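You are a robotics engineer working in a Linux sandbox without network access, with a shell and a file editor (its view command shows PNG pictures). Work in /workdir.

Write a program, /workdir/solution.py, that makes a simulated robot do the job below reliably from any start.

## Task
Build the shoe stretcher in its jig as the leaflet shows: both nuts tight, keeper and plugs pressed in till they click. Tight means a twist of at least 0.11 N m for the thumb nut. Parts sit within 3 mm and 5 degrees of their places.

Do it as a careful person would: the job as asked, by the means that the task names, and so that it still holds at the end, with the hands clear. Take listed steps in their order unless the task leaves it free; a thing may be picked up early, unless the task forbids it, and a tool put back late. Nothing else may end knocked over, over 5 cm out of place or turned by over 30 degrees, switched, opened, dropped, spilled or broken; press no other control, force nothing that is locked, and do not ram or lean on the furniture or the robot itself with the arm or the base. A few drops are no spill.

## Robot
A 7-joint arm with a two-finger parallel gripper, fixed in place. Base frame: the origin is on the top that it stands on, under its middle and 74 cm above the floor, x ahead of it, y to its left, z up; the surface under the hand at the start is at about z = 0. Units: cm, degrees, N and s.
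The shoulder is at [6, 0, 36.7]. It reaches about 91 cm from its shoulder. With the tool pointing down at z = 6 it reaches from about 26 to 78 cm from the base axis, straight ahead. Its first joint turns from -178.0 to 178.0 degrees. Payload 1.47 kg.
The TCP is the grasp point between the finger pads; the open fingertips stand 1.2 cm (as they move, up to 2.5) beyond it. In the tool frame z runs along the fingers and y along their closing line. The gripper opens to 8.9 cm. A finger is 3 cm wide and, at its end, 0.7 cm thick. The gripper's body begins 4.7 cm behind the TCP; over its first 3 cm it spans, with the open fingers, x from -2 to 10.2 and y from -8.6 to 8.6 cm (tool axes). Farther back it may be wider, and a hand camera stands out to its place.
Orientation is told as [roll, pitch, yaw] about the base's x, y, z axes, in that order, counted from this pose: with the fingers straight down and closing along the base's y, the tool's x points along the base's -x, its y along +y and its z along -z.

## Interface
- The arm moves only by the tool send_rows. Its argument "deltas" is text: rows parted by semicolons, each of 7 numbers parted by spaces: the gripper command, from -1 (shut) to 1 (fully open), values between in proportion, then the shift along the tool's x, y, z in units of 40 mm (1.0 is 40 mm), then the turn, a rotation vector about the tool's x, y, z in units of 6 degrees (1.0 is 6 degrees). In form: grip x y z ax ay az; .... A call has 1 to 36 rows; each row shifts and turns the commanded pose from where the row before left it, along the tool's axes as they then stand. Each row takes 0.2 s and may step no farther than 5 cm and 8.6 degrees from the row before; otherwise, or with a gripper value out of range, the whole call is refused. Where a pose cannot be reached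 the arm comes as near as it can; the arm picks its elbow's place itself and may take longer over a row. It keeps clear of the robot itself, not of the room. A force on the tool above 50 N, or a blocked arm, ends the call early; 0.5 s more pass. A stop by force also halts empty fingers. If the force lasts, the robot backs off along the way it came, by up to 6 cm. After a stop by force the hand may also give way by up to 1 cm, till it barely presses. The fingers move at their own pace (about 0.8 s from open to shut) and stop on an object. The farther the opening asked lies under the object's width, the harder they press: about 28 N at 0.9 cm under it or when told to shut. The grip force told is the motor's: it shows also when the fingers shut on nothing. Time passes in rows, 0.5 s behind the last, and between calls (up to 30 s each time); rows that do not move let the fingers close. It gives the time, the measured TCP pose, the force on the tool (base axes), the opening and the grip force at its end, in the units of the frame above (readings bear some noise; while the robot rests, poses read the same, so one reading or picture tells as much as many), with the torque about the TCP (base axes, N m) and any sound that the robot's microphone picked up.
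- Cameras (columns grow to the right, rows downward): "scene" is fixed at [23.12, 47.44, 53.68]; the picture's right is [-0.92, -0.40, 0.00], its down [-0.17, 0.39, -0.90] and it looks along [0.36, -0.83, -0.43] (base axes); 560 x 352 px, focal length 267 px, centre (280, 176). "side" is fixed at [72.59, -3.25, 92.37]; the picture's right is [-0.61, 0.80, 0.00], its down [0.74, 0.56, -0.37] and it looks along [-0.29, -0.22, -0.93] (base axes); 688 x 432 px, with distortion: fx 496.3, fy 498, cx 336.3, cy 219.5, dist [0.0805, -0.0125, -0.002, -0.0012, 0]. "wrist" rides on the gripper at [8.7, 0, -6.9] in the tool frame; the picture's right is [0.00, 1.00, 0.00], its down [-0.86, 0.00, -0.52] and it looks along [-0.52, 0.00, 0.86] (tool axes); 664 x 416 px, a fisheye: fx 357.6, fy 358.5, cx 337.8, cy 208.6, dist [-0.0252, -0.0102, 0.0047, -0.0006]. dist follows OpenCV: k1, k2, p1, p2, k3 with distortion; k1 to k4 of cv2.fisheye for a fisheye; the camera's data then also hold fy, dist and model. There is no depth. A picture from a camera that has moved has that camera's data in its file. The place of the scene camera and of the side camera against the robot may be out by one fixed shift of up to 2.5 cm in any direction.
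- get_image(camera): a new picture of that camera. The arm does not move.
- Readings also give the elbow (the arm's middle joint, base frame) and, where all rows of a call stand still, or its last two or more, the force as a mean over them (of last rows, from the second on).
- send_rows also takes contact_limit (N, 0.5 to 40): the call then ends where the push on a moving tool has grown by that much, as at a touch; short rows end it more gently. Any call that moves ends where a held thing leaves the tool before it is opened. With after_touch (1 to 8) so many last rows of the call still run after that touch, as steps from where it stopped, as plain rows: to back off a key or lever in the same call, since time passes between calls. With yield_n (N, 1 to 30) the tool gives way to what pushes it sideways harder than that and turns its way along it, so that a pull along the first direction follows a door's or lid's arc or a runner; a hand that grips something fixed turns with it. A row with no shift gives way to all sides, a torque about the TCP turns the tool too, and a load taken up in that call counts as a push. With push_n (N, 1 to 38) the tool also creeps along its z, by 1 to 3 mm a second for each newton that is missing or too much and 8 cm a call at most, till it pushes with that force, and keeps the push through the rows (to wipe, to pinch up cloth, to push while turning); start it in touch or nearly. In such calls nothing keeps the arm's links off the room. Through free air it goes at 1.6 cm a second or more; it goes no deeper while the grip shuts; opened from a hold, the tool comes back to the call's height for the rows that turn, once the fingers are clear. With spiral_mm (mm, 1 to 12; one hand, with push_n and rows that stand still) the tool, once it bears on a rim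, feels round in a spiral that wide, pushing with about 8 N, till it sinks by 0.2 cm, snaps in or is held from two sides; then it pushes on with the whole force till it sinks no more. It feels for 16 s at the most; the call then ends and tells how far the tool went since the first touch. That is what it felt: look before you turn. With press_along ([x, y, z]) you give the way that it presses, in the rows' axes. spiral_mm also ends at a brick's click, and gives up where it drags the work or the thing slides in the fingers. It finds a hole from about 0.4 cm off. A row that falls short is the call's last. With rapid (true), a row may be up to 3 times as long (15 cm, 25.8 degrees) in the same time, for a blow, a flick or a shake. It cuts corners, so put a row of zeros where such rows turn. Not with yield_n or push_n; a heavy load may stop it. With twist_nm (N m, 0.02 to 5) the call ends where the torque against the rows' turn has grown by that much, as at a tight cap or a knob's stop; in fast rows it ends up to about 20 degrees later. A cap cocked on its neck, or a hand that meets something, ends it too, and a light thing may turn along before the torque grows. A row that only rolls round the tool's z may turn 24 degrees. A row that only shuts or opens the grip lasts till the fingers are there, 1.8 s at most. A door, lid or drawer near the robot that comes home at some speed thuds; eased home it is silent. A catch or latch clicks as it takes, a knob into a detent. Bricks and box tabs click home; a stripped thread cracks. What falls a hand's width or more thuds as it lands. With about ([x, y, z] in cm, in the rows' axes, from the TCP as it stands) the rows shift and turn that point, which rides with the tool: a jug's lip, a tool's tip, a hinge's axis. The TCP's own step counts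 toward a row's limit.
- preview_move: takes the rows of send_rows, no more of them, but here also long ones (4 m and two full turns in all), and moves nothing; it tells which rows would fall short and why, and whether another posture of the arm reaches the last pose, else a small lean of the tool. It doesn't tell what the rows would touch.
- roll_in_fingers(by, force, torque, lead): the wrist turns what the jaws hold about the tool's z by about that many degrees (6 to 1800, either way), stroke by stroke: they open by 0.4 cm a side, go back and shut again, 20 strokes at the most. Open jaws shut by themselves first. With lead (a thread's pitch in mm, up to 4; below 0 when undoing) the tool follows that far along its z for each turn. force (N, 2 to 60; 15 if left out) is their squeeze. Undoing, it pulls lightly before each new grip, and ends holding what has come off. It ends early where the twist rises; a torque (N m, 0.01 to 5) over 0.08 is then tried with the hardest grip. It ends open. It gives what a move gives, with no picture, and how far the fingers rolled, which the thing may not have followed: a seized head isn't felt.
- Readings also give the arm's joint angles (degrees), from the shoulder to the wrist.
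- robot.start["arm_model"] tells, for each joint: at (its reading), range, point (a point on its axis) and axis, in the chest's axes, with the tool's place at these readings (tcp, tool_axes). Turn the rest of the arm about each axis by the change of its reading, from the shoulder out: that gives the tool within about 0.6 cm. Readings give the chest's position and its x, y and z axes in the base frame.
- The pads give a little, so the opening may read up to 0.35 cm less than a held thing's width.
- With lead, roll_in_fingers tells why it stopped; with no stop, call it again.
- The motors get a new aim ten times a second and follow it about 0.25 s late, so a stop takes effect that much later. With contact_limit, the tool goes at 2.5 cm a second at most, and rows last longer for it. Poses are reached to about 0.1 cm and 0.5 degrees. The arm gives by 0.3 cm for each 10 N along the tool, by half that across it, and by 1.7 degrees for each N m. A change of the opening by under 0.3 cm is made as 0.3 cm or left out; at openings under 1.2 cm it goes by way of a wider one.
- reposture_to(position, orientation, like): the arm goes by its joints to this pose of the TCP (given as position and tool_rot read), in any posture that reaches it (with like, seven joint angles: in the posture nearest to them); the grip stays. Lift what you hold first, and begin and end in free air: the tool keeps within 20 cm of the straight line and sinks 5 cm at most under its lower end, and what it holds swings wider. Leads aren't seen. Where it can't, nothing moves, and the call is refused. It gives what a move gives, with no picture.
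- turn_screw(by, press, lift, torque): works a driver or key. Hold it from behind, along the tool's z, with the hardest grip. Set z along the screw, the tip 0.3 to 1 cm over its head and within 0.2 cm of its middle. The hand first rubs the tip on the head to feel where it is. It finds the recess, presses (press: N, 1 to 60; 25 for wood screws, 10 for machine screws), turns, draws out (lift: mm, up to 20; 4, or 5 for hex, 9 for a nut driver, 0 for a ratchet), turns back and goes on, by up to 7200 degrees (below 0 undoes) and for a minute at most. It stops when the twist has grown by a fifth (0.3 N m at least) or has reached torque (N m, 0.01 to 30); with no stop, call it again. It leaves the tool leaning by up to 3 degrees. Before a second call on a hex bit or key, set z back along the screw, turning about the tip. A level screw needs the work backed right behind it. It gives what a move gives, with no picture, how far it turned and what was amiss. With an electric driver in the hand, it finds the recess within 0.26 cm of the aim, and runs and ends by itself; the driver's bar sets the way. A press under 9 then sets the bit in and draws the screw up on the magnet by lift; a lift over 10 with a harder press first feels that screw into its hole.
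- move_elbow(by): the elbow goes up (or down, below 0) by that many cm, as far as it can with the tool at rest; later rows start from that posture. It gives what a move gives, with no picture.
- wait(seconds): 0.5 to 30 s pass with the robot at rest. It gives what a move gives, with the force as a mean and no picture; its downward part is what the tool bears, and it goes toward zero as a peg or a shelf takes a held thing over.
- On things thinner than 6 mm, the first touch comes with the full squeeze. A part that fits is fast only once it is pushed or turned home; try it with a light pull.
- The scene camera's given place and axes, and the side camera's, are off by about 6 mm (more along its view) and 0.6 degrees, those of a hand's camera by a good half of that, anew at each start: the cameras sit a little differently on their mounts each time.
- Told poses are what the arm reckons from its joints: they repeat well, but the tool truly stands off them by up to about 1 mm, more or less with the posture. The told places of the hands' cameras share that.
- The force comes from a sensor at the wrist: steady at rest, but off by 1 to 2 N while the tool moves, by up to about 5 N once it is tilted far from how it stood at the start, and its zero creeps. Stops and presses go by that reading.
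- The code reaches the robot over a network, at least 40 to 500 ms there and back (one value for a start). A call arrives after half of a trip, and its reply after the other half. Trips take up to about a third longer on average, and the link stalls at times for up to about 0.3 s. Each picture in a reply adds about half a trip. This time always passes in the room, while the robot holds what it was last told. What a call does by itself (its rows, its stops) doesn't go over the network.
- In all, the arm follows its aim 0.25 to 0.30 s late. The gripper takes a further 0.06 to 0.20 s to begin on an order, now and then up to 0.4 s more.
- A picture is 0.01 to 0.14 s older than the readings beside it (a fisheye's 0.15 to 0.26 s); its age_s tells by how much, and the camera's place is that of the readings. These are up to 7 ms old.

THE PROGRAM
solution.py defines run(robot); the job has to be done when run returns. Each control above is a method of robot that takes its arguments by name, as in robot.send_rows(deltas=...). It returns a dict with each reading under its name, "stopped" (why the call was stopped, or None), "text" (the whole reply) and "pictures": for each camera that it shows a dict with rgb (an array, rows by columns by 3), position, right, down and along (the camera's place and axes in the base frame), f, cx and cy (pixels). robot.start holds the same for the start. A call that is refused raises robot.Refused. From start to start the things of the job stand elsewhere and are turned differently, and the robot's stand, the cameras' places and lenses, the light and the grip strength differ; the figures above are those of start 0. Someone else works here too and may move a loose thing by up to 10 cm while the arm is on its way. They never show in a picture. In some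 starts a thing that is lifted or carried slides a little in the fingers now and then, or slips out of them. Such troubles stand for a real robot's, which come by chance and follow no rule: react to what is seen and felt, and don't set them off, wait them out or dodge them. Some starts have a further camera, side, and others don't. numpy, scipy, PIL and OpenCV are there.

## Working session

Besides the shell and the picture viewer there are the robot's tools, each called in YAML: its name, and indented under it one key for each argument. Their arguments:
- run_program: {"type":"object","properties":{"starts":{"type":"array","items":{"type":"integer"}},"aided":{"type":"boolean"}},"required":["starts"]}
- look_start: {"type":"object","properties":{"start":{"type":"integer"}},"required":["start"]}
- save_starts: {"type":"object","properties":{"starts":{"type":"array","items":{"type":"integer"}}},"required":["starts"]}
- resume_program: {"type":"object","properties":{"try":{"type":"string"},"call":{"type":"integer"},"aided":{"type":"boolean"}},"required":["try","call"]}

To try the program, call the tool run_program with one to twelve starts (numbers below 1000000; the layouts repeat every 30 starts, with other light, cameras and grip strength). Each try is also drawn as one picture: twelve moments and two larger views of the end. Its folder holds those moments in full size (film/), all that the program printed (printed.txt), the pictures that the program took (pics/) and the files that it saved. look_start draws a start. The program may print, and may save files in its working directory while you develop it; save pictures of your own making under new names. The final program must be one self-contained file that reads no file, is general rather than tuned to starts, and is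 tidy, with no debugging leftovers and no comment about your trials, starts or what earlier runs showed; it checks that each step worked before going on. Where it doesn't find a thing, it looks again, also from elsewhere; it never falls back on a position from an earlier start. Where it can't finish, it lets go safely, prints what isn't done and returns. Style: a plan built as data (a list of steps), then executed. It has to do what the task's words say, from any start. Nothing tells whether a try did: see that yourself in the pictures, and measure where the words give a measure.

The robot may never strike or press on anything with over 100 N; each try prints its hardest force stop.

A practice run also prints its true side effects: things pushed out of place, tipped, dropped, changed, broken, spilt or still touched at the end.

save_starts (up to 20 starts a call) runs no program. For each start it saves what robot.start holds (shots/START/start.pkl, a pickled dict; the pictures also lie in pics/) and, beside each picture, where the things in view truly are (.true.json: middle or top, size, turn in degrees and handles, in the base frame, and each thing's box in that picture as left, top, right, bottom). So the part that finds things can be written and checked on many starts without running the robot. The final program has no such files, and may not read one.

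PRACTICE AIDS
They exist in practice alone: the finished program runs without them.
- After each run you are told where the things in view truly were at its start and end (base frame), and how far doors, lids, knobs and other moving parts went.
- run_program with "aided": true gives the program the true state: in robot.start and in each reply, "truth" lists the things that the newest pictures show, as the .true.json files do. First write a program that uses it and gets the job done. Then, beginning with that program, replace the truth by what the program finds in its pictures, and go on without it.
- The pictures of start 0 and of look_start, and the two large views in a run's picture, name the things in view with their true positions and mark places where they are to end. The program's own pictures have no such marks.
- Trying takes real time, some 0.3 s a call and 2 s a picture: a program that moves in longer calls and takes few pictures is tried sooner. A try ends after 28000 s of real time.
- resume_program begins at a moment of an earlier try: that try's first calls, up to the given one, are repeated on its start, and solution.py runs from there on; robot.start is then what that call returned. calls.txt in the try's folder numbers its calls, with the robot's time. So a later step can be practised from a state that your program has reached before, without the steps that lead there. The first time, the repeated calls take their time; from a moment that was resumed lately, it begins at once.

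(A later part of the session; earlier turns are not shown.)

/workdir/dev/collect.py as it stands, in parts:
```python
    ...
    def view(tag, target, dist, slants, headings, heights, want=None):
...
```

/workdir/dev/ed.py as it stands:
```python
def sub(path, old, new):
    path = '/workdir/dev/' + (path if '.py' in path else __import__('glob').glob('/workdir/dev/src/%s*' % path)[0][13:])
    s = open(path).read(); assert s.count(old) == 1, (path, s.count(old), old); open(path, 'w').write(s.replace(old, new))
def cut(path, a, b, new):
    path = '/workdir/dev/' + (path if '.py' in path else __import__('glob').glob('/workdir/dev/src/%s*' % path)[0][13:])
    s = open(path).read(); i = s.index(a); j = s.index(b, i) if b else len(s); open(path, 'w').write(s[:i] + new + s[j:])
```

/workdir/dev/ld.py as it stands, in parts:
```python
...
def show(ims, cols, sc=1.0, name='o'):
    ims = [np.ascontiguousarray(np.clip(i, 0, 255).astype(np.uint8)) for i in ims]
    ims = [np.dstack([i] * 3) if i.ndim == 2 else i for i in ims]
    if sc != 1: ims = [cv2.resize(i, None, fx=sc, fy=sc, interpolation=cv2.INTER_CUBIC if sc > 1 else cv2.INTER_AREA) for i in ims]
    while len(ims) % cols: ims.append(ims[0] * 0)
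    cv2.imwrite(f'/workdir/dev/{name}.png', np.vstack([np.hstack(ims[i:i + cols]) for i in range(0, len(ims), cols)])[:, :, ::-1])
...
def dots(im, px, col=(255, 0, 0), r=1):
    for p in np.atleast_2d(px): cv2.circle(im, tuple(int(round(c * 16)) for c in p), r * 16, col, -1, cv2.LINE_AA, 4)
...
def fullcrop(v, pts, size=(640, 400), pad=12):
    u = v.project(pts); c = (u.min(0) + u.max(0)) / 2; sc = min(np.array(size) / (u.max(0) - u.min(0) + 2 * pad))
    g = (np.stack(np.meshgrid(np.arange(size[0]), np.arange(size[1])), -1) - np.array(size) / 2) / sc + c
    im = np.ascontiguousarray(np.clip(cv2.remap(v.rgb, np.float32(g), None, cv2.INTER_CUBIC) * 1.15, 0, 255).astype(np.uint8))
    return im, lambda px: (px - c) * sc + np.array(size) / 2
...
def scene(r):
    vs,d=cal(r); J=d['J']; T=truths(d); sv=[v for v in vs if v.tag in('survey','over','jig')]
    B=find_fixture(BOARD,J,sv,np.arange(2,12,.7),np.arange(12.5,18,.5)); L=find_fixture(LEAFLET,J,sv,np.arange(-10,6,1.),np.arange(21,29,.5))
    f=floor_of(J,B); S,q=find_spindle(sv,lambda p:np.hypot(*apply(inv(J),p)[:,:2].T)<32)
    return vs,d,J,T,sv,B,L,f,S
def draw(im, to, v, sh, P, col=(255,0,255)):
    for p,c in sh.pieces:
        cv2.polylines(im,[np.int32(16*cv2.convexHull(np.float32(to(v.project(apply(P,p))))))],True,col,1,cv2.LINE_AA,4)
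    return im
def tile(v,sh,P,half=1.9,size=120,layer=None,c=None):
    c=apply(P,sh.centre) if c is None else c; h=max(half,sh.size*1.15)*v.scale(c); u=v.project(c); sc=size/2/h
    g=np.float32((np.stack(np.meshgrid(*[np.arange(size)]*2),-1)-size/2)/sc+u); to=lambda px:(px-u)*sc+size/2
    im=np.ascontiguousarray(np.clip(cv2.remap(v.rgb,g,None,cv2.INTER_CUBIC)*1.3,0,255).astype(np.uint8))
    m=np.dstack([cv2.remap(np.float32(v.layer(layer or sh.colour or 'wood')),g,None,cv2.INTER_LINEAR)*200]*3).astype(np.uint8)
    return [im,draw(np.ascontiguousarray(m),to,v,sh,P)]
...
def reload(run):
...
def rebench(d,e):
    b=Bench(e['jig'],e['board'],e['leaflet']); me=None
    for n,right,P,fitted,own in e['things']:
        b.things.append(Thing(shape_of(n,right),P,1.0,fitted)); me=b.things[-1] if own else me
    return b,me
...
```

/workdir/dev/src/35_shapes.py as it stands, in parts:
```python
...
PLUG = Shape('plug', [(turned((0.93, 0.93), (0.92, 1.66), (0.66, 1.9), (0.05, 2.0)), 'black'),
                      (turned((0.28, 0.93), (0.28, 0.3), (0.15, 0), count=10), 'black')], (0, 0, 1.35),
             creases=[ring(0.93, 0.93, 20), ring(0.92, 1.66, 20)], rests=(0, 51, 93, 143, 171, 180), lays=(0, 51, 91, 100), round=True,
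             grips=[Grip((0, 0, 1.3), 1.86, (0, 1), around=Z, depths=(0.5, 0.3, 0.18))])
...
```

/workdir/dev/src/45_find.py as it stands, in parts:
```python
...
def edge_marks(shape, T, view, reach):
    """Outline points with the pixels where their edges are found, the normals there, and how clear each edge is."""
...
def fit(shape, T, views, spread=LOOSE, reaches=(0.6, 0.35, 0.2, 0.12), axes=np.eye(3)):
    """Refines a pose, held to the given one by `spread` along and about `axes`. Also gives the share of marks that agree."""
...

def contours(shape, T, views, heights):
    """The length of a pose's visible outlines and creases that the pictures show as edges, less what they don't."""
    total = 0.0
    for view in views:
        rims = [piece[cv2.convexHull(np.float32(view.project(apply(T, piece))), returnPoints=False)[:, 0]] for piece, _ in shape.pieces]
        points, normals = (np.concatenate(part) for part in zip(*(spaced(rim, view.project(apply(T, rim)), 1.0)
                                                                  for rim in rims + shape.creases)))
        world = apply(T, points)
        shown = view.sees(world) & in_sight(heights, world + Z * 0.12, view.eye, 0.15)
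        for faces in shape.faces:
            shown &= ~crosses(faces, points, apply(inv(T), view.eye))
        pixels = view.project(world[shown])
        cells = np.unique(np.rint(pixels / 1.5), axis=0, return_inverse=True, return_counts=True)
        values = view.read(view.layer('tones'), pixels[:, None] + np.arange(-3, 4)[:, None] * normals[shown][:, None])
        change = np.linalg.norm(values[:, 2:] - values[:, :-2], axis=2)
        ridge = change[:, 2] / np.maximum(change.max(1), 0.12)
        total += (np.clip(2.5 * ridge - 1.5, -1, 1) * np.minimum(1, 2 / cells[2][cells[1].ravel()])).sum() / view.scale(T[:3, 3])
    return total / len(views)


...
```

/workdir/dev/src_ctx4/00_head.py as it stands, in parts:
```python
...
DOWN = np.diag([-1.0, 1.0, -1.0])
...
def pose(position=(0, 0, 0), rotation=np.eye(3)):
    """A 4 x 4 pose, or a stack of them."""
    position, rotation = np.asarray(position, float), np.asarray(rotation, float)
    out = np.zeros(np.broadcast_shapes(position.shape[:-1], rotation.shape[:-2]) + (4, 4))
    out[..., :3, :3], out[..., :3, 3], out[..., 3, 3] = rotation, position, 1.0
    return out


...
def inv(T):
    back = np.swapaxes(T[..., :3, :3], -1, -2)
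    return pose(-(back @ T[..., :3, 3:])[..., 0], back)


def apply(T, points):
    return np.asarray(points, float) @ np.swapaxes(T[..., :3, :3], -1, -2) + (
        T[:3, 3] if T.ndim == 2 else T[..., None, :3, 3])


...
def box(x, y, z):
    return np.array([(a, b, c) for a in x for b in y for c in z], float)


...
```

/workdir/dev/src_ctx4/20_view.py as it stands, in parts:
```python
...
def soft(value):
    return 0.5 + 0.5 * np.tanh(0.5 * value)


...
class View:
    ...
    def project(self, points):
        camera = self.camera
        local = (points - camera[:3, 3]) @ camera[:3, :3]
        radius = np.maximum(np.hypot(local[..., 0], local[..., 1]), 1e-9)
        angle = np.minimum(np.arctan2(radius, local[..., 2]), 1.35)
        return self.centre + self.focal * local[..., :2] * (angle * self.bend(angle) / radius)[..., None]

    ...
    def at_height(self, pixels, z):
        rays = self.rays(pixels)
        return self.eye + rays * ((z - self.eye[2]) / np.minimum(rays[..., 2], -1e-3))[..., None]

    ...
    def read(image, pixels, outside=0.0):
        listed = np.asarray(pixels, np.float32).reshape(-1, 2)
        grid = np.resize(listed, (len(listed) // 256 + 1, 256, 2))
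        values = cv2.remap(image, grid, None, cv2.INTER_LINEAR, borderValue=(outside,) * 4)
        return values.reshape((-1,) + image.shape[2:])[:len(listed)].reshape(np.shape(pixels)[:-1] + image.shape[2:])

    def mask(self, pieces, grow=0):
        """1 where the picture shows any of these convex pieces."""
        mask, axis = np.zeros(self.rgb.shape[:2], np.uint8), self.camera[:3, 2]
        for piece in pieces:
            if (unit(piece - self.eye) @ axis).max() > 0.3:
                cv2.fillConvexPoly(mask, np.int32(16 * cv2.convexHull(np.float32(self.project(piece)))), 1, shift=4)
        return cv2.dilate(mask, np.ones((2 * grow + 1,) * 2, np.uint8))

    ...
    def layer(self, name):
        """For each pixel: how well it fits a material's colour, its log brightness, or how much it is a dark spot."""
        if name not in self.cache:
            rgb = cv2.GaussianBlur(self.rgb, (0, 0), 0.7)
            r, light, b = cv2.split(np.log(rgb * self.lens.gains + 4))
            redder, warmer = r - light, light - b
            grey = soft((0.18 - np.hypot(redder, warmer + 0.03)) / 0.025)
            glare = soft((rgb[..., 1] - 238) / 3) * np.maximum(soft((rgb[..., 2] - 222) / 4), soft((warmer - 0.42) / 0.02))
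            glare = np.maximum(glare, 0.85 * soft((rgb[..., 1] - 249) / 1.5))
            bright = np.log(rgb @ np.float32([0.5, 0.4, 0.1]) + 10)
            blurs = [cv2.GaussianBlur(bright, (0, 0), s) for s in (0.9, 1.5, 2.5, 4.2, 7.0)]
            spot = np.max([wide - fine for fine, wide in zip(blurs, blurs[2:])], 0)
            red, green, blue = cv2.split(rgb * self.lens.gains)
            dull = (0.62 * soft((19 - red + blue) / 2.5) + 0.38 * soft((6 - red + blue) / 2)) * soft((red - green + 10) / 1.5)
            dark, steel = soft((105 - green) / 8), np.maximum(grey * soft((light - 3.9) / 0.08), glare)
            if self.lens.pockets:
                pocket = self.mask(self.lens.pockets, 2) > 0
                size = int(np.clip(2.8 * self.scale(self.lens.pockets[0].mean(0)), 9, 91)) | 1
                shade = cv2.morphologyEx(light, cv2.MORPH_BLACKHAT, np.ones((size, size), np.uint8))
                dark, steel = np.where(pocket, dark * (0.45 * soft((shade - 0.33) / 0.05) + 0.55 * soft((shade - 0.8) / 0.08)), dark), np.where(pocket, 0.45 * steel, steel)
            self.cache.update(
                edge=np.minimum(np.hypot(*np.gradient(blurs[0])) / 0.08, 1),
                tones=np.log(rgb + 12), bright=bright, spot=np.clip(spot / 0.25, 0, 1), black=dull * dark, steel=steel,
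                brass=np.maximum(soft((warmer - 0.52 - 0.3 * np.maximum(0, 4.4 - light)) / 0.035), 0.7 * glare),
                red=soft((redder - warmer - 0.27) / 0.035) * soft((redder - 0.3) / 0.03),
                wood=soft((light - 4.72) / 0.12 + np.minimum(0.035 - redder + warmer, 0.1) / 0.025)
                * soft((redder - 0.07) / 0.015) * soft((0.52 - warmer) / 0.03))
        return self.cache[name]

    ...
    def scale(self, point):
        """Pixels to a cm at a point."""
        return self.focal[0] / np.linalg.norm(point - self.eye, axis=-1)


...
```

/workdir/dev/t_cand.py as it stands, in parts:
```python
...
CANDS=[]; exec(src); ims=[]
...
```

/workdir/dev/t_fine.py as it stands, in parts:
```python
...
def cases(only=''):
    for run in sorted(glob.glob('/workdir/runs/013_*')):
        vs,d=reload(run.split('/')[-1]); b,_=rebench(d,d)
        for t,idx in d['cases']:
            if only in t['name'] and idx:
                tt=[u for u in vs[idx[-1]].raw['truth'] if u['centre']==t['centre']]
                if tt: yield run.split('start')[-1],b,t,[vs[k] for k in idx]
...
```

```bash
cd /workdir/dev; sed -n 290,325p src/45_find.py; cat ed.py ld.py t_fine.py; cat mk sm; ls ../runs | tail -30
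```

```text
            order = np.argsort(-gains - 0.02 * rests)
            axes = rotations[order][:, :, 2] if shape.round else np.c_[rotations[order][:, :, 2], abs(rotations[order][:, :, 1])]
            tried = [order[k] for k in thinned(axes, 0.5)[:5 if fine else 1]]
            tilts = rotations[order, 2, 2].round(2)
            tried += [order[(tilts == tilt) & rests[order]][0] for tilt in set(tilts[rests[order]]) if fine]
            for k in (k for k in set(tried) if gains[k] > max(0.4, 0.5 * gains.max())):
                axes = turn(Z * yaw_of(pose(rotation=rotations[k] @ turn(Z * np.pi / 2))))
                spread = np.r_[1, 1, 1 if fine else 0.2, [0.01 if rests[k] else 0.25] * 2, 0.3]
                T, agreed = fit(shape, poses[k], views, spread, (0.35, 0.2, 0.12) if fine else (0.3, 0.2), axes)
                gain = (sharp.gain(shape, T) + 0.3 * contours(shape, T, views, scene.heights) + 0.3 * agreed
                        - min(unsupported(shape, T, floor), 0.6) + 0.1 * rests[k] + 0.1 * (tilt_of(T) < 0.1))
                found.append((gain, shape, T, agreed))
    return max(found, key=lambda entry: entry[0])[1:] if found else (None, None, 0.0)


def silhouette(shape, T, views):
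    """How well a wooden thing's silhouette is filled with wood and bounded by edges, from 0 to 1."""
    inside, rim = [[0.0]], [[0.0]]
    for view in views:
        mask = view.mask([apply(T, piece) for piece, _ in shape.pieces])
        inside.append(view.layer('wood')[mask * view.clear > 0])
        rim.append(view.layer('edge')[(mask - cv2.erode(mask, None)) * view.clear > 0])
    return 0.5 * (np.concatenate(inside).mean() + np.concatenate(rim).mean())


def find_by_holes(shapes, views, floor, wanted):
    """Upright poses of wooden things, as (score, shape, pose), found from the dark spots that may be their first hole."""
    anchors = []
    for view in views:
        woody = cv2.blur(view.layer('wood'), (int(1.2 * view.focal[0] / view.eye[2]),) * 2) > 0.35
        spots = peaks(cv2.GaussianBlur(view.layer('spot'), (0, 0), 1.0) * view.clear * woody, 0.3, 5)[:150]
        for base in (0.0, 0.8, POCKET_FLOOR, JIG_TOP):
            points = view.at_height(spots, base + shapes[0].holes[0, 2])
            levels = floor.at(points[:, None] + np.r_[ring(1.5, 0, 6), ring(0, 0, 1)])
            anchors.append(points[wanted(points) & (abs(levels - base).min(1) < 0.05)])
    anchors = np.concatenate(anchors)
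def sub(path, old, new):
    path = '/workdir/dev/' + (path if '.py' in path else __import__('glob').glob('/workdir/dev/src/%s*' % path)[0][13:])
    s = open(path).read(); assert s.count(old) == 1, (path, s.count(old), old); open(path, 'w').write(s.replace(old, new))
def cut(path, a, b, new):
    path = '/workdir/dev/' + (path if '.py' in path else __import__('glob').glob('/workdir/dev/src/%s*' % path)[0][13:])
    s = open(path).read(); i = s.index(a); j = s.index(b, i) if b else len(s); open(path, 'w').write(s[:i] + new + s[j:])
import pickle, glob, sys, time, os
for f in sorted(glob.glob('/workdir/dev/src/*.py')): exec(compile(open(f).read(), f, 'exec'))
np.set_printoptions(precision=3, suppress=True, linewidth=200)
def load(run):
    d = pickle.load(open(f'/workdir/runs/{run}/data.pkl', 'rb')); m = Lens(); vs = []
    for r in d['views']:
        v = View(r['pic'], r['hand'], r['opening'], m); v.tag = r['tag']; v.raw = r; vs.append(v)
    return vs, d
def show(ims, cols, sc=1.0, name='o'):
    ims = [np.ascontiguousarray(np.clip(i, 0, 255).astype(np.uint8)) for i in ims]
    ims = [np.dstack([i] * 3) if i.ndim == 2 else i for i in ims]
    if sc != 1: ims = [cv2.resize(i, None, fx=sc, fy=sc, interpolation=cv2.INTER_CUBIC if sc > 1 else cv2.INTER_AREA) for i in ims]
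    while len(ims) % cols: ims.append(ims[0] * 0)
    cv2.imwrite(f'/workdir/dev/{name}.png', np.vstack([np.hstack(ims[i:i + cols]) for i in range(0, len(ims), cols)])[:, :, ::-1])
def crop(v, P, half=40, sc=4):
    u = v.project(np.array(P, float)); g = np.stack(np.meshgrid(*[(np.arange(2 * half * sc) + .5) / sc - half] * 2), -1) + u
    return cv2.remap(v.rgb, np.float32(g), None, cv2.INTER_CUBIC), lambda px: (px - u + half) * sc - .5
def truths(d):
    T = {}
    for r in d['views']:
        for t in r['truth'] or []: T[(t['name'], tuple(t['centre']))] = t
    return list(T.values())
def cal(run, tags=None):
    vs, d = load(run); d['J'] = calibrate([v for v in vs if v.tag in tags] if tags else vs, d['jig'], vs[0].lens); return vs, d
def dots(im, px, col=(255, 0, 0), r=1):
    for p in np.atleast_2d(px): cv2.circle(im, tuple(int(round(c * 16)) for c in p), r * 16, col, -1, cv2.LINE_AA, 4)
def tpose(t): return flat(*t['centre'][:2], t['foot_top_z'][0], rad(t['yaw']))
def ortho(v, T, xr, yr, sc=50, plane='z', at=0.0):
    a = np.arange(xr[0], xr[1], 1 / sc); b = np.arange(yr[1], yr[0], -1 / sc); A, B = np.meshgrid(a, b); C = A * 0 + at
    P = np.stack(dict(z=[A, B, C], y=[A, C, B], x=[C, A, B])[plane], -1)
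    im = cv2.remap(v.rgb, np.float32(v.project(P @ T[:3, :3].T + T[:3, 3])), None, cv2.INTER_CUBIC)
    im = np.ascontiguousarray(np.clip(im * 1.15, 0, 255).astype(np.uint8))
    for x in range(math.ceil(xr[0]), math.ceil(xr[1])):
        for y in range(math.ceil(yr[0]), math.ceil(yr[1])):
            cv2.drawMarker(im, (int((x - xr[0]) * sc), int((yr[1] - y) * sc)), (0, 255, 255) if x and y else (255, 0, 255), cv2.MARKER_CROSS, 5)
    return im
def fullcrop(v, pts, size=(640, 400), pad=12):
    u = v.project(pts); c = (u.min(0) + u.max(0)) / 2; sc = min(np.array(size) / (u.max(0) - u.min(0) + 2 * pad))
    g = (np.stack(np.meshgrid(np.arange(size[0]), np.arange(size[1])), -1) - np.array(size) / 2) / sc + c
    im = np.ascontiguousarray(np.clip(cv2.remap(v.rgb, np.float32(g), None, cv2.INTER_CUBIC) * 1.15, 0, 255).astype(np.uint8))
    return im, lambda px: (px - c) * sc + np.array(size) / 2
def aimed(v, T):
    return min(T, key=lambda t: np.linalg.norm(v.project(np.array(t['centre'])) - v.centre) + 1e4 * (t['name'] not in v.tag))
RUNS = sorted(r.split('/')[-2] for r in glob.glob('/workdir/runs/00[789]_*/data.pkl') if '008_start8' not in r)
def floor_of(J,B):
    f=Heights(); f.add(apply(J,prism(JIG_OUTLINE,0,JIG_TOP)))
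    for p in POCKETS: f.add(apply(J,prism(p,0,0)),POCKET_FLOOR,True)
    for p,_ in BOARD.pieces: f.add(apply(B,p))
    for h in BOARD.holes: f.add(apply(B,h+ring(.45,0,8)),1.0,True)
    return f
def err(T,t,c=(0,0,0)): return np.r_[apply(T,c)[:2]-t['centre'][:2],apply(T,c)[2]-t['centre'][2],np.degrees(wrap(yaw_of(T)-rad(t['yaw']))),np.degrees(tilt_of(T))-t['tilt']].round(2)
def scene(r):
    vs,d=cal(r); J=d['J']; T=truths(d); sv=[v for v in vs if v.tag in('survey','over','jig')]
    B=find_fixture(BOARD,J,sv,np.arange(2,12,.7),np.arange(12.5,18,.5)); L=find_fixture(LEAFLET,J,sv,np.arange(-10,6,1.),np.arange(21,29,.5))
    f=floor_of(J,B); S,q=find_spindle(sv,lambda p:np.hypot(*apply(inv(J),p)[:,:2].T)<32)
    return vs,d,J,T,sv,B,L,f,S
def draw(im, to, v, sh, P, col=(255,0,255)):
    for p,c in sh.pieces:
        cv2.polylines(im,[np.int32(16*cv2.convexHull(np.float32(to(v.project(apply(P,p))))))],True,col,1,cv2.LINE_AA,4)
    return im
def tile(v,sh,P,half=1.9,size=120,layer=None,c=None):
    c=apply(P,sh.centre) if c is None else c; h=max(half,sh.size*1.15)*v.scale(c); u=v.project(c); sc=size/2/h
    g=np.float32((np.stack(np.meshgrid(*[np.arange(size)]*2),-1)-size/2)/sc+u); to=lambda px:(px-u)*sc+size/2
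    im=np.ascontiguousarray(np.clip(cv2.remap(v.rgb,g,None,cv2.INTER_CUBIC)*1.3,0,255).astype(np.uint8))
    m=np.dstack([cv2.remap(np.float32(v.layer(layer or sh.colour or 'wood')),g,None,cv2.INTER_LINEAR)*200]*3).astype(np.uint8)
    return [im,draw(np.ascontiguousarray(m),to,v,sh,P)]
SHAPES={s.name:s for s in (HEEL,SPINDLE,LINK,KEEPER,NUT,PLUG,SPACER,KNURLED_NUT,SLEEVE,BOARD,LEAFLET)}
def shape_of(n,right): return TOES[-1 if right else 1] if n=='toe half' else SHAPES[n]
def reload(run):
    run=glob.glob(f'/workdir/runs/*{run}')[0] if not os.path.exists(f'/workdir/runs/{run}') else f'/workdir/runs/{run}'
    d=pickle.load(open(run+'/data.pkl','rb')); m=Lens(d['mount'],d['gains']); vs=[]
    if 'jig' in d: m.pockets=[apply(d['jig'],prism(p,POCKET_FLOOR,JIG_TOP)) for p in POCKETS]
    class Lazy:
        def __len__(s): return len(d['views'])
        def __getitem__(s,k):
            if isinstance(k,slice): return [s[i] for i in range(*k.indices(len(s)))]
            r=d['views'][k]; p=dict(r['pic']); p['rgb']=cv2.imdecode(p['rgb'],1); v=View(p,r['hand'],r['opening'],m); v.raw=r; return v
    return Lazy(),d
def rebench(d,e):
    b=Bench(e['jig'],e['board'],e['leaflet']); me=None
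    for n,right,P,fitted,own in e['things']:
        b.things.append(Thing(shape_of(n,right),P,1.0,fitted)); me=b.things[-1] if own else me
    return b,me
def overlay(v,sh,P,size=(480,320),whole=False):
    pts=apply(P,sh.points); u=v.project(pts); keep=(u>-50).all(1)&(u<v.size+50).all(1)
    im,to=fullcrop(v,pts[keep] if keep.any() else pts,size,25)
    draw(im,to,v,sh,P)
    for h in sh.holes: cv2.polylines(im,[np.int32(16*to(v.project(apply(P,h+ring(.33,0,16)))))],True,(0,255,255),1,cv2.LINE_AA,4)
    return im
def scatter(sets,xr,yr,size=(600,480),gx=10,gy=20):
    im=np.full((size[1],size[0],3),255.)
    for (x,y),col in sets:
        H=np.histogram2d(y,x,bins=(size[1]//3,size[0]//3),range=(yr,xr))[0][::-1]; a=cv2.resize(np.clip(np.log1p(H)/np.log1p(H.max())*1.3,0,1),size,interpolation=cv2.INTER_NEAREST)[...,None]
        im=im*(1-a*(1-np.array(col)/255))
    im=np.ascontiguousarray(np.uint8(im))
    for x in np.arange(math.ceil(xr[0]/gx)*gx,xr[1],gx): X_=int((x-xr[0])/(xr[1]-xr[0])*size[0]); cv2.line(im,(X_,0),(X_,size[1]),(190,190,190)); cv2.putText(im,'%g'%round(x,2),(X_,size[1]-4),0,.35,(0,0,0))
    for y in np.arange(math.ceil(yr[0]/gy)*gy,yr[1],gy): Y_=size[1]-int((y-yr[0])/(yr[1]-yr[0])*size[1]); cv2.line(im,(0,Y_),(size[0],Y_),(190,190,190)); cv2.putText(im,'%g'%round(y,2),(2,Y_),0,.35,(0,0,0))
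    return im
exec(open('/workdir/dev/ld.py').read())
NM={'bunion plug':PLUG,'thumb nut':NUT,'brass keeper':KEEPER}
def cases(only=''):
    for run in sorted(glob.glob('/workdir/runs/013_*')):
        vs,d=reload(run.split('/')[-1]); b,_=rebench(d,d)
        for t,idx in d['cases']:
            if only in t['name'] and idx:
                tt=[u for u in vs[idx[-1]].raw['truth'] if u['centre']==t['centre']]
                if tt: yield run.split('start')[-1],b,t,[vs[k] for k in idx]
if __name__=='__main__':
  ims=[]; n=bad=0; E=[]; t0=time.time()
  for r,b,t,cv in cases(sys.argv[1]):
    sh0=NM[t['name']]; c0=np.array(t['centre'])
    sh,P,a=find_small(SMALL[sh0.colour],c0+[.3,-.2,.2],cv,b.scene(sh0.colour),True); n+=1
    if sh is None: print(r,t,'NONE'); continue
    c=apply(P,(sh.points.min(0)+sh.points.max(0))/2); tl=np.degrees(tilt_of(P))
    if sh is NUT: tl=min(tl,180-tl); t=dict(t,tilt=min(t['tilt'],180-t['tilt']))
    wrong=sh is not sh0 or abs(tl-t['tilt'])>10 or np.linalg.norm(c-c0)>.25
    if wrong or 'all' in sys.argv:
        bad+=wrong; print(r,sh.name,(c-c0).round(2),'a%.2f tilt %d/%d'%(a,tl,t['tilt']),'slants',[int(np.degrees(np.arccos(unit(v.eye-c0)[2]))) for v in cv],'apart',int(np.degrees(np.arccos(unit(cv[0].eye-c0)@unit(cv[-1].eye-c0)))),'d',[int(np.linalg.norm(v.eye-c0)) for v in cv])
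        for v in (cv+cv)[:2]: ims+=tile(v,sh,P,c=c0)
    if not wrong: E.append(np.r_[c-c0,a])
  print(bad,'of',n,'mean',np.mean(E,0),'sd',np.std(E,0),'mina',np.min(E,0)[3],'%.0fs'%(time.time()-t0))
  if ims: show(ims[:96],12)
#!/bin/bash
cd /workdir/dev; cat src/*.py $1 debug.py > ../solution.py; python -m py_compile ../solution.py && python -m pyflakes ../solution.py 2>/dev/null | grep -v 'imported but\|redefinition' | head
#!/usr/bin/env python
# sm RUN... : one line per attempt at a step
import sys, glob, re
for run in sys.argv[1:]:
    for d in sorted(glob.glob('/workdir/runs/*%s' % run) or glob.glob('/workdir/runs/%s*' % run)):
        print('==', d.split('/')[-1]); out = []; last = ''; g = ''; seen = set(); chk = ''; tap = None
        def flush():
            global chk
            if out: print(' '.join(out + [chk])[:420])
            out.clear(); seen.clear(); chk = ''
        for l in open(d + '/log.txt'):
            s = l.strip(); nums = lambda t: [float(x) for x in re.findall(r'-?\d+\.?\d*(?:e-?\d+)?', t)]
            if s.startswith('> do'): flush(); out.append(re.sub(r'> do +(.*) \[call (\d+).*', r'\1#\2:', s).replace(' half', '').replace(' plug', 'P').replace('left ', 'L').replace('right ', 'R'))
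            elif s.startswith('< inspect False'): out.append('gone(%s)' % re.search(r'<([a-z ]+) \[', s).group(1).split()[-1])
            elif s.startswith('< choose_grasp <'): g = re.sub(r'.*c([\d.]+) .*lean (\S+) .*', r'c\1 l\2', s)
            elif s.startswith('> put_aside'): out.append('ASIDE(%s t%.0f)' % (re.search(r'<([a-z ]+) \[', s).group(1).split()[-1], float(re.search(r' t([\d.]+) s', s).group(1))))
            elif s.startswith('> insert'): out.append(g.split()[-1])
            elif s.startswith('in hand') and 'TRUE' in s:
                v = nums(s[s.index('d['):])
                if max(map(abs, v[:3])) > 0.17 or 2 < v[4] < 178: out.append('HAND%s t%d' % (v[:3], v[4]))
            elif s.startswith('touch'): out.append('T%.2f' % (nums(s)[-1] - 0.25) if 'True' in s else 'T-')
            elif s.startswith('leaned'): out[-1] += '>%.2f' % nums(s)[-1]; tap = nums(s)[1:3]
            elif s.startswith('spiral'): out.append('SP%s' % nums(s))
            elif s.startswith('pushed'): out.append(('@%s ' % tap if tap else '') + '%dN%s' % (nums(s)[0], '*' if 'True' in s else ' noclick %.2f' % nums(s)[-1]))
            elif s.startswith('> press'): out.append('PRESS')
            elif 'roll_in_fingers' in s: out.append('r%d%s' % (float((re.search(r"rolled': (-?[\d.]+)", s) or [0, 0])[1]), '!' if 'twist' in s else ''))
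            elif s.startswith('> check'): last = 'check'
            elif s.startswith('fit') and last == 'check': v = nums(s[s.index('moved'):]); chk = '| chk %s a%.2f' % (v[:3], v[6])
            elif s.startswith('TROUBLE') and s not in seen: seen.add(s); out.append('!!' + s[8:70])
            elif 'passed its limit' in s: out.append('FORCE' + re.search(r'at (\d+) N', s).group(1) + s.split()[0])
            elif 'SHORT' in s: out.append('short' + s.split()[0])
            elif s.startswith(('end calls', 'Traceback')) or 'Error' in s: flush(); print(s[:200])
            if s.startswith(('> do', '> recover')): last = ''
            if s.startswith(('> do', 'pushed')): tap = None
        flush()
012_start4
013_start11
013_start14
013_start15
013_start19
013_start20
013_start24
013_start27
013_start28
013_start3
013_start6
013_start8
014_start4
014_start5
015_start4
015_start5
016_start4
016_start5
017_start4
017_start5
018_start4
019_start0
019_start1
019_start4
019_start5
020_start4
021_start0
021_start3
021_start4
021_start6
```

```bash
cd /workdir/dev; cp -r src src_ctx5; export OMP_NUM_THREADS=1; timeout 250 python t_fine.py plug; python - <<'E'
from ed import *
cut('20', "            if self.lens.pockets:\n", "            self.cache.update(", """            size = int(np.clip(2.8 * self.scale(self.at_height(self.centre, 1.0)), 9, 91)) | 1
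            shade = cv2.morphologyEx(light, cv2.MORPH_BLACKHAT, np.ones((size, size), np.uint8))
            dull = np.maximum(dull, soft((shade - 0.9) / 0.1) * soft((38 - red + blue) / 3) * soft((red - green + 10) / 1.5))
            pocket = self.mask(self.lens.pockets, 2) > 0
            dark = np.where(pocket, dark * (0.45 * soft((shade - 0.33) / 0.05) + 0.55 * soft((shade - 0.8) / 0.08)), dark)
            steel = np.where(pocket, 0.45 * steel, steel)
""")
E
timeout 250 python t_fine.py plug;  timeout 200 python t_insp.py '019_start[15]' 021
```

```text
15 plug [-0.    0.28  0.03] a0.49 tilt 143/147 slants [55, 56] apart 72 d [15, 15]
8 plug [-0.15 -0.01  0.21] a0.63 tilt 93/93 slants [56, 56] apart 81 d [15, 15]
2 of 43 mean [ 0.003 -0.006 -0.064  0.84 ] sd [0.069 0.071 0.059 0.102] mina 0.4945498142630433 12s
11 plug [ 0.13 -0.1  -0.2 ] a0.81 tilt 0/0 slants [56, 55] apart 92 d [16, 15]
15 knurled nut [ 0.19 -0.94 -0.83] a0.27 tilt 0/147 slants [55, 56] apart 72 d [15, 15]
24 knurled nut [-0.22 -0.77 -0.54] a0.13 tilt 0/93 slants [55, 57] apart 83 d [15, 16]
6 plug [0.12 0.17 0.36] a0.58 tilt 179/0 slants [57, 57] apart 103 d [15, 18]
8 plug [ 0.08 -0.52  0.52] a0.36 tilt 143/93 slants [56, 56] apart 81 d [15, 15]
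8 plug [ 0.69  0.07 -0.36] a0.55 tilt 51/50 slants [55, 55] apart 72 d [14, 21]
8 plug [ 0.47 -0.55  0.02] a0.47 tilt 0/180 slants [56, 57] apart 71 d [15, 15]
7 of 43 mean [ 0.003 -0.004 -0.072  0.868] sd [0.062 0.069 0.044 0.092] mina 0.5500894830513643 12s
019_start5 9 missed bunion plug t0
021_start0 82 bad plug t142 true bunion plug t50 d[ 0.12 -0.29  0.32]
021_start3 77 missed bunion plug t153
021_start3 110 missed bunion plug t153
021_start6 84 bad plug t0 true bunion plug t180 d[-0.02  0.22 -0.49]
Counter({'ok': 78, 'none': 12, 'missed': 3, 'bad': 2}) mean dp 0.076 dt 0.2
```

```bash
cd /workdir/dev; export OMP_NUM_THREADS=1; cat > t_blk.py <<'E'
exec(open('/workdir/dev/t_fine.py').read().split("if __name__")[0])
ims=[]
C=[]
for r,b,t,cv in cases('plug'):
    if r in('15','24','6','8'): C.append((np.array(t['centre']),cv,t))
vs,d=reload('021_start6'); v=vs[84]
t=min([t for t in v.raw['truth'] if 'plug' in t['name']],key=lambda t:np.linalg.norm(v.project(np.array(t['centre']))-v.centre)); C=[(np.array(t['centre']),vs[84:86],t)]+C
for c,cv,t in C[:15]:
    for v in cv[:2]:
        P=pose(c-PLUG.centre); im,m=tile(v,PLUG,P,size=130,c=c); 
        u=v.project(c); h=1.9*v.scale(c); sc=65/h; g=np.float32((np.stack(np.meshgrid(*[np.arange(130)]*2),-1)-65)/sc+u)
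        m=np.dstack([cv2.remap(np.float32(v.layer('black')),g,None,cv2.INTER_LINEAR)*200]*3).astype(np.uint8)
        im=np.clip(255*(cv2.remap(v.rgb*v.lens.gains,g,None,cv2.INTER_CUBIC).clip(0)/160)**.7,0,255).astype(np.uint8)
        ims+=[im,m]
show(ims,12)
E
python t_blk.py
```

```text
(no output)
```

View /workdir/dev/o.png

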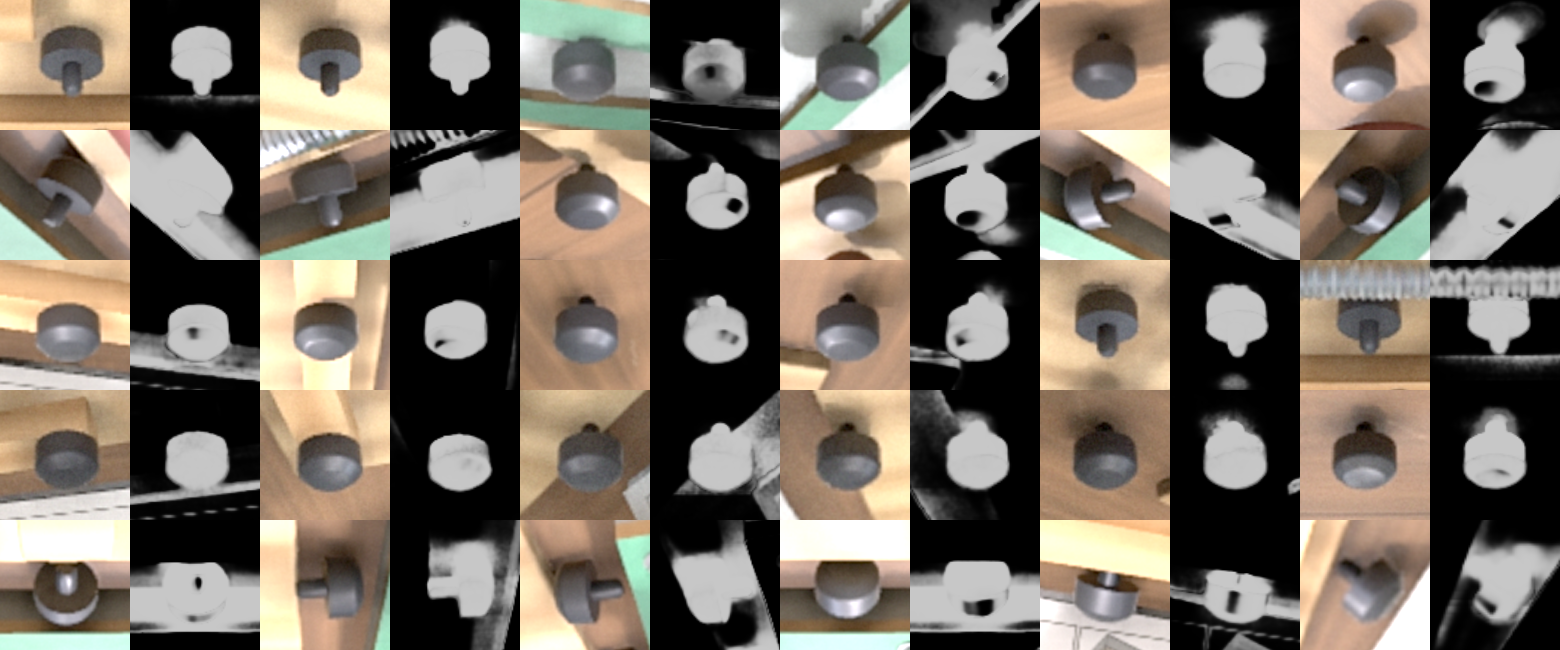

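```bash
cd /workdir/dev; export OMP_NUM_THREADS=1; python - <<'E'
from ed import *
sub('20', "dull = np.maximum(dull, soft((shade - 0.9)", "dull = np.maximum(dull, 0.5 * soft((shade - 0.9)")
E
cat t_cand.py; timeout 100 python t_cand.py 021_start6,84;  timeout 250 python t_fine.py plug;  timeout 200 python t_insp.py '019_start[15]' 021
```

```text
exec(open('/workdir/dev/ld.py').read())
import inspect as I
src=open('/workdir/dev/src/45_find.py').read(); src=src[src.index('def find_small'):src.index('def silhouette')]
src=src.replace("found.append((gain, shape, T, agreed))","found.append((gain, shape, T, agreed)); CANDS.append((gain,shape,T,agreed,gains[k],sharp.gain(shape,T),contours(shape,T,views,scene.heights),unsupported(shape,T,floor),rests[k]))")
CANDS=[]; exec(src); ims=[]
for a in sys.argv[1:]:
    run,k=a.split(','); k=int(k); vs,d=reload(run); e=[e for e in d['events'] if e['name']=='inspect' and e['view']==k][0]
    b,me=rebench(d,e); views=vs[k:k+2]; CANDS.clear(); col=me.shape.colour
    r=find_small(SMALL[col],me.middle,views,b.scene(col),fine=True); print(a)
    for c in sorted(CANDS,key=lambda c:-c[0])[:7]: print('  %.2f %s tilt %.0f at %s agreed %.2f coarse %.2f sharp %.2f cont %.2f unsup %.2f rest %d'%(c[0],c[1].name,np.degrees(tilt_of(c[2])),apply(inv(b.jig)@c[2],c[1].centre).round(2),*c[3:]))
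    for v in views: ims+=tile(v,r[0] or me.shape,r[1] if r[0] else me.pose,2.6,160)
    P=Patches(views,col,me.middle,me.shape.size,0.07,b.scene(col))
    ims+=[cv2.resize(np.dstack([c[0]*127+128]*3),(160,160)) for c in P.cuts]+[ims[0]*0]*(2-len(P.cuts))
show(ims,6,1.3)
021_start6,84
  1.84 plug tilt 0 at [-5.39 14.1   1.64] agreed 0.57 coarse 1.19 sharp 1.29 cont 1.90 unsup 0.39 rest 1
  1.54 plug tilt 143 at [-5.41 14.06  1.41] agreed 0.60 coarse 1.18 sharp 1.26 cont 0.40 unsup 0.12 rest 1
  1.53 plug tilt 180 at [-5.36 14.18  1.45] agreed 0.65 coarse 1.27 sharp 1.40 cont -0.57 unsup 0.00 rest 1
  1.30 plug tilt 93 at [-5.4  14.33  1.57] agreed 0.57 coarse 1.24 sharp 1.28 cont -0.66 unsup 0.06 rest 1
  1.27 plug tilt 93 at [-5.25 14.18  1.54] agreed 0.47 coarse 1.25 sharp 1.32 cont -0.71 unsup 0.08 rest 1
  1.17 plug tilt 93 at [-5.34 14.18  1.51] agreed 0.52 coarse 1.24 sharp 1.27 cont -0.83 unsup 0.11 rest 1
  1.15 plug tilt 171 at [-5.37 14.15  1.46] agreed 0.63 coarse 1.28 sharp 1.36 cont -1.65 unsup 0.00 rest 1
15 plug [-0.01  0.29  0.03] a0.47 tilt 142/147 slants [55, 56] apart 72 d [15, 15]
24 plug [ 0.04 -0.17  0.02] a0.39 tilt 0/93 slants [55, 57] apart 83 d [15, 16]
8 plug [-0.16 -0.01  0.22] a0.57 tilt 93/93 slants [56, 56] apart 81 d [15, 15]
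3 of 43 mean [ 0.004 -0.006 -0.068  0.844] sd [0.065 0.072 0.059 0.087] mina 0.562560664742071 11s
019_start5 9 bad plug t50 true bunion plug t0 d[-0.22 -0.01  0.15]
021_start3 77 bad plug t32 true bunion plug t153 d[-0.06 -0.3  -0.46]
021_start3 110 missed bunion plug t153
021_start3 144 false plug [ 5.6 -0.   1.1]
021_start6 84 bad plug t0 true bunion plug t180 d[-0.03  0.28 -0.43]
Counter({'ok': 79, 'none': 11, 'bad': 3, 'missed': 1, 'false': 1}) mean dp 0.073 dt 0.3
```

```bash
cd /workdir/dev; export OMP_NUM_THREADS=1; cat >> t_cand.py <<'E'
if len(sys.argv)==2:
    ims=[]
    for c in sorted(CANDS,key=lambda c:-c[0])[:3]:
        for v in views:
            im,to=fullcrop(v,me.middle+box((-1.3,1.3),(-1.3,1.3),(-1,1)),(260,260),2); ims.append(draw(im,to,v,c[1],c[2]))
    ims+=[cv2.resize(np.dstack([c[0]*127+128]*3),(260,260)) for c in P.cuts]
    print([t for t in views[0].raw['truth'] if np.linalg.norm(me.middle-t['centre'])<2], apply(inv(b.jig),[t['centre'] for t in views[0].raw['truth'] if np.linalg.norm(me.middle-t['centre'])<2]))
    show(ims,4)
E
timeout 100 python t_cand.py 021_start6,84 | tail -2
```

```text
  1.15 plug tilt 171 at [-5.37 14.15  1.46] agreed 0.63 coarse 1.28 sharp 1.36 cont -1.65 unsup 0.00 rest 1
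[{'name': 'bunion plug', 'centre': [63.9, 16.0, 1.8], 'size': [1.9, 1.9, 2.0], 'yaw': -71.0, 'tilt': 180, 'foot_top_z': [0.8, 2.8]}] [[-5.221 14.322  1.8  ]]
```

View /workdir/dev/o.png

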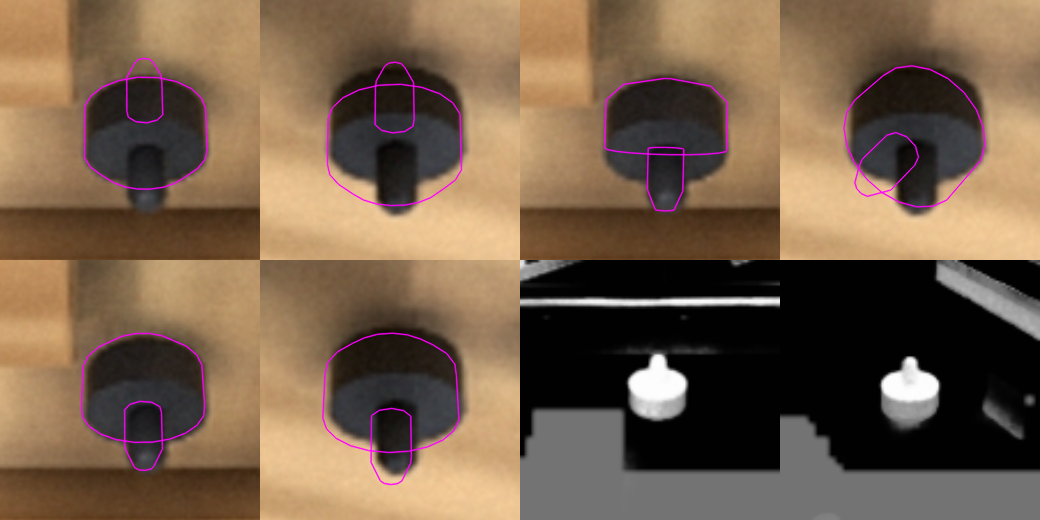

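```bash
cd /workdir/dev; export OMP_NUM_THREADS=1; cat > t_x.py <<'E'
exec(open('/workdir/dev/ld.py').read())
vs,d=reload('021_start6'); e=[e for e in d['events'] if e['name']=='inspect' and e['view']==84][0]; b,me=rebench(d,e); views=vs[84:86]
ims=[]
for off in ([0,0,0],[-.14,-.14,0]):
    P=pose(np.array([63.9,16.0,2.8])+b.jig[:3,:3]@off,DOWN)
    for reaches in ((),(0.35,),(0.35,.2,.12)):
        T,a=fit(PLUG,P,views,np.r_[1,1,1,.01,.01,.3],reaches); print(apply(inv(b.jig)@T,PLUG.centre),a,contours(PLUG,T,views,b.scene('black').heights))
        for v in views:
            im,to=fullcrop(v,me.middle+box((-1.3,1.3),(-1.3,1.3),(-1,1)),(260,260),2); draw(im,to,v,PLUG,T)
            for p,f,n,c in edge_marks(PLUG,T,v,.2):
                for x,y in zip(f,c): dots(im,to(x),(int(255*(1-y)),int(255*y),0),2)
            ims.append(im)
show(ims,6)
E
python t_x.py
```

```text
[-5.221 14.322  1.45 ] 0.0 -3.2239857489544983
[-5.334 14.154  1.41 ] 0.6422116292867277 -2.0980012006336106
[-5.352 14.172  1.456] 0.655482177389536 -0.6438625460826177
[-5.361 14.182  1.45 ] 0.0 -0.38672566003119613
[-5.339 14.171  1.431] 0.6503686359061659 -1.5918257240778129
[-5.352 14.181  1.438] 0.6802217747192357 -1.0658178813214023
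```

View /workdir/dev/o.png

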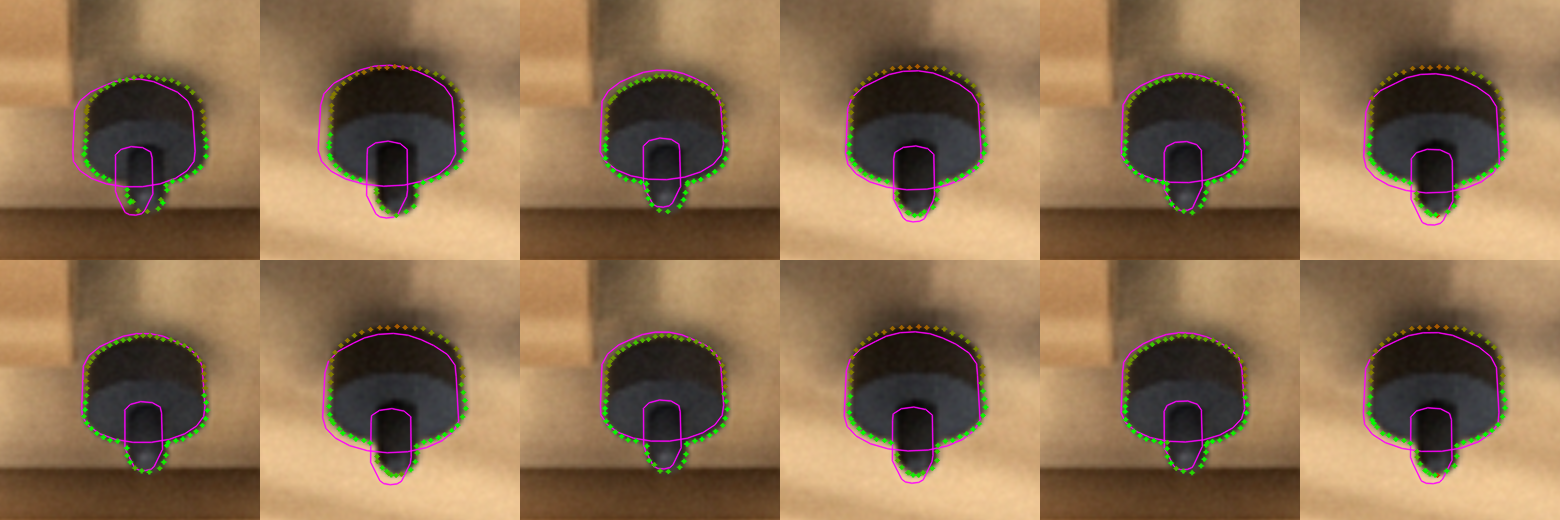

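```bash
cd /workdir/dev; export OMP_NUM_THREADS=1; python - <<'E'
from ed import *
cut('45', "        values = view.read(view.layer('tones')", "    return total / len(views)", """        scale = view.scale(T[:3, 3])
        lines = pixels[:, None] + np.arange(-3, 4)[:, None] * normals[shown][:, None]
        values = view.read(view.layer('tones'), lines + scale * SLACK[:, None, None])
        change = np.linalg.norm(values[:, :, 2:] - values[:, :, :-2], axis=3)
        ridge = change[:, :, 2] / np.maximum(change.max(2), 0.12)
        lengths = np.clip(2.5 * ridge - 1.5, -1, 1) @ np.minimum(1, 2 / cells[2][cells[1].ravel()]) / scale
        total += (lengths - 50 * (SLACK ** 2).sum(1)).max()
""")
sub('45', "def contours(", "SLACK = box(*[np.linspace(-0.135, 0.135, 7)] * 2, [0])[:, :2]  # by how much, in cm, the pictures may disagree\n\n\ndef contours(")
E
cat > reg <<'E'
#!/bin/bash
export OMP_NUM_THREADS=1; cd /workdir/dev
(timeout 250 python t_fine.py plug > /tmp/r1) & (timeout 250 python t_fine.py nut > /tmp/r2;  timeout 250 python t_fine.py keeper > /tmp/r3); wait; cat /tmp/r1 /tmp/r2 /tmp/r3 | cut -c1-110;  timeout 400 python t_insp.py "$@"
E
chmod +x reg; ./reg '019_start[15]' 021; sed -i 's/dull, 0.5 \* soft((shade/dull, 0.0 * soft((shade/' src/20_view.py;  ./reg '019_start[15]' 021
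```

```text
15 plug [-0.01  0.29  0.03] a0.47 tilt 142/147 slants [55, 56] apart 72 d [15, 15]
8 plug [-0.16 -0.01  0.22] a0.57 tilt 93/93 slants [56, 56] apart 81 d [15, 15]
2 of 43 mean [ 0.001 -0.008 -0.065  0.834] sd [0.067 0.073 0.061 0.11 ] mina 0.3996683345511632 15s
11 thumb nut [0.41 0.03 0.16] a0.50 tilt 56/0 slants [57, 56] apart 82 d [16, 16]
1 of 22 mean [-0.004 -0.005 -0.074  0.896] sd [0.079 0.05  0.059 0.105] mina 0.5680606213855021 17s
0 of 11 mean [-0.016  0.023 -0.12   0.87 ] sd [0.061 0.052 0.066 0.058] mina 0.7412872159369245 11s
019_start5 9 bad plug t50 true bunion plug t0 d[-0.22 -0.01  0.15]
021_start3 77 bad plug t32 true bunion plug t153 d[-0.06 -0.3  -0.46]
021_start3 110 missed bunion plug t153
021_start3 144 false plug [ 5.6 -0.   1.1]
Counter({'ok': 80, 'none': 11, 'bad': 2, 'missed': 1, 'false': 1}) mean dp 0.075 dt 0.2
15 plug [-0.    0.28  0.03] a0.49 tilt 143/147 slants [55, 56] apart 72 d [15, 15]
8 plug [-0.15 -0.01  0.21] a0.63 tilt 93/93 slants [56, 56] apart 81 d [15, 15]
2 of 43 mean [ 0.002 -0.006 -0.064  0.84 ] sd [0.069 0.071 0.059 0.101] mina 0.4945498142630433 15s
11 thumb nut [0.41 0.03 0.16] a0.50 tilt 56/0 slants [57, 56] apart 82 d [16, 16]
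1 of 22 mean [-0.004 -0.005 -0.074  0.896] sd [0.079 0.05  0.059 0.105] mina 0.5680606213855021 16s
0 of 11 mean [-0.016  0.023 -0.12   0.87 ] sd [0.061 0.052 0.066 0.058] mina 0.7412872159369245 10s
019_start5 9 bad plug t50 true bunion plug t0 d[-0.22 -0.01  0.15]
021_start3 77 bad plug t33 true bunion plug t153 d[-0.06 -0.31 -0.46]
021_start3 110 missed bunion plug t153
021_start3 144 false plug [ 5.6 -0.   1.1]
Counter({'ok': 80, 'none': 11, 'bad': 2, 'missed': 1, 'false': 1}) mean dp 0.074 dt 0.2
```

```bash
cd /workdir/dev; export OMP_NUM_THREADS=1; cp src_ctx5/20_view.py src/20_view.py; timeout 100 python t_cand.py 019_start5,9; cp o.png /tmp/a.png; timeout 250 python t_fine.py nut; python -c "
import cv2,numpy as np
a=cv2.imread('/tmp/a.png');b=cv2.imread('o.png')[:,:480];b=cv2.resize(b,(1040,260));cv2.imwrite('o.png',np.vstack([a,b]))"
```

```text
019_start5,9
  2.47 plug tilt 51 at [12.06  1.18  2.43] agreed 0.69 coarse 1.73 sharp 1.38 cont 2.72 unsup 0.03 rest 1
  2.38 plug tilt 171 at [12.05  1.07  1.8 ] agreed 0.42 coarse 1.72 sharp 1.73 cont 1.98 unsup 0.16 rest 1
  2.33 plug tilt 180 at [12.08  1.16  1.86] agreed 0.41 coarse 1.67 sharp 1.72 cont 1.30 unsup 0.00 rest 1
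  2.31 plug tilt 0 at [12.03  1.16  1.87] agreed 0.43 coarse 1.67 sharp 1.74 cont 2.75 unsup 0.58 rest 1
  2.29 plug tilt 104 at [12.05  1.1   2.37] agreed 0.63 coarse 1.75 sharp 1.44 cont 2.18 unsup 0.00 rest 0
  2.19 plug tilt 93 at [12.    1.23  1.79] agreed 0.45 coarse 1.78 sharp 1.83 cont 1.27 unsup 0.25 rest 1
  2.09 plug tilt 150 at [12.    1.24  1.84] agreed 0.45 coarse 1.76 sharp 1.80 cont 0.73 unsup 0.07 rest 0
[{'name': 'bunion plug', 'centre': [25.7, -31.0, 2.2], 'size': [1.9, 1.9, 2.0], 'yaw': -4.0, 'tilt': 0, 'foot_top_z': [1.2, 3.2]}] [[12.035  1.134  2.2  ]]
11 thumb nut [0.41 0.03 0.16] a0.50 tilt 56/0 slants [57, 56] apart 82 d [16, 16]
1 of 22 mean [-0.004 -0.005 -0.074  0.896] sd [0.079 0.05  0.059 0.105] mina 0.5680606213855021 16s
```

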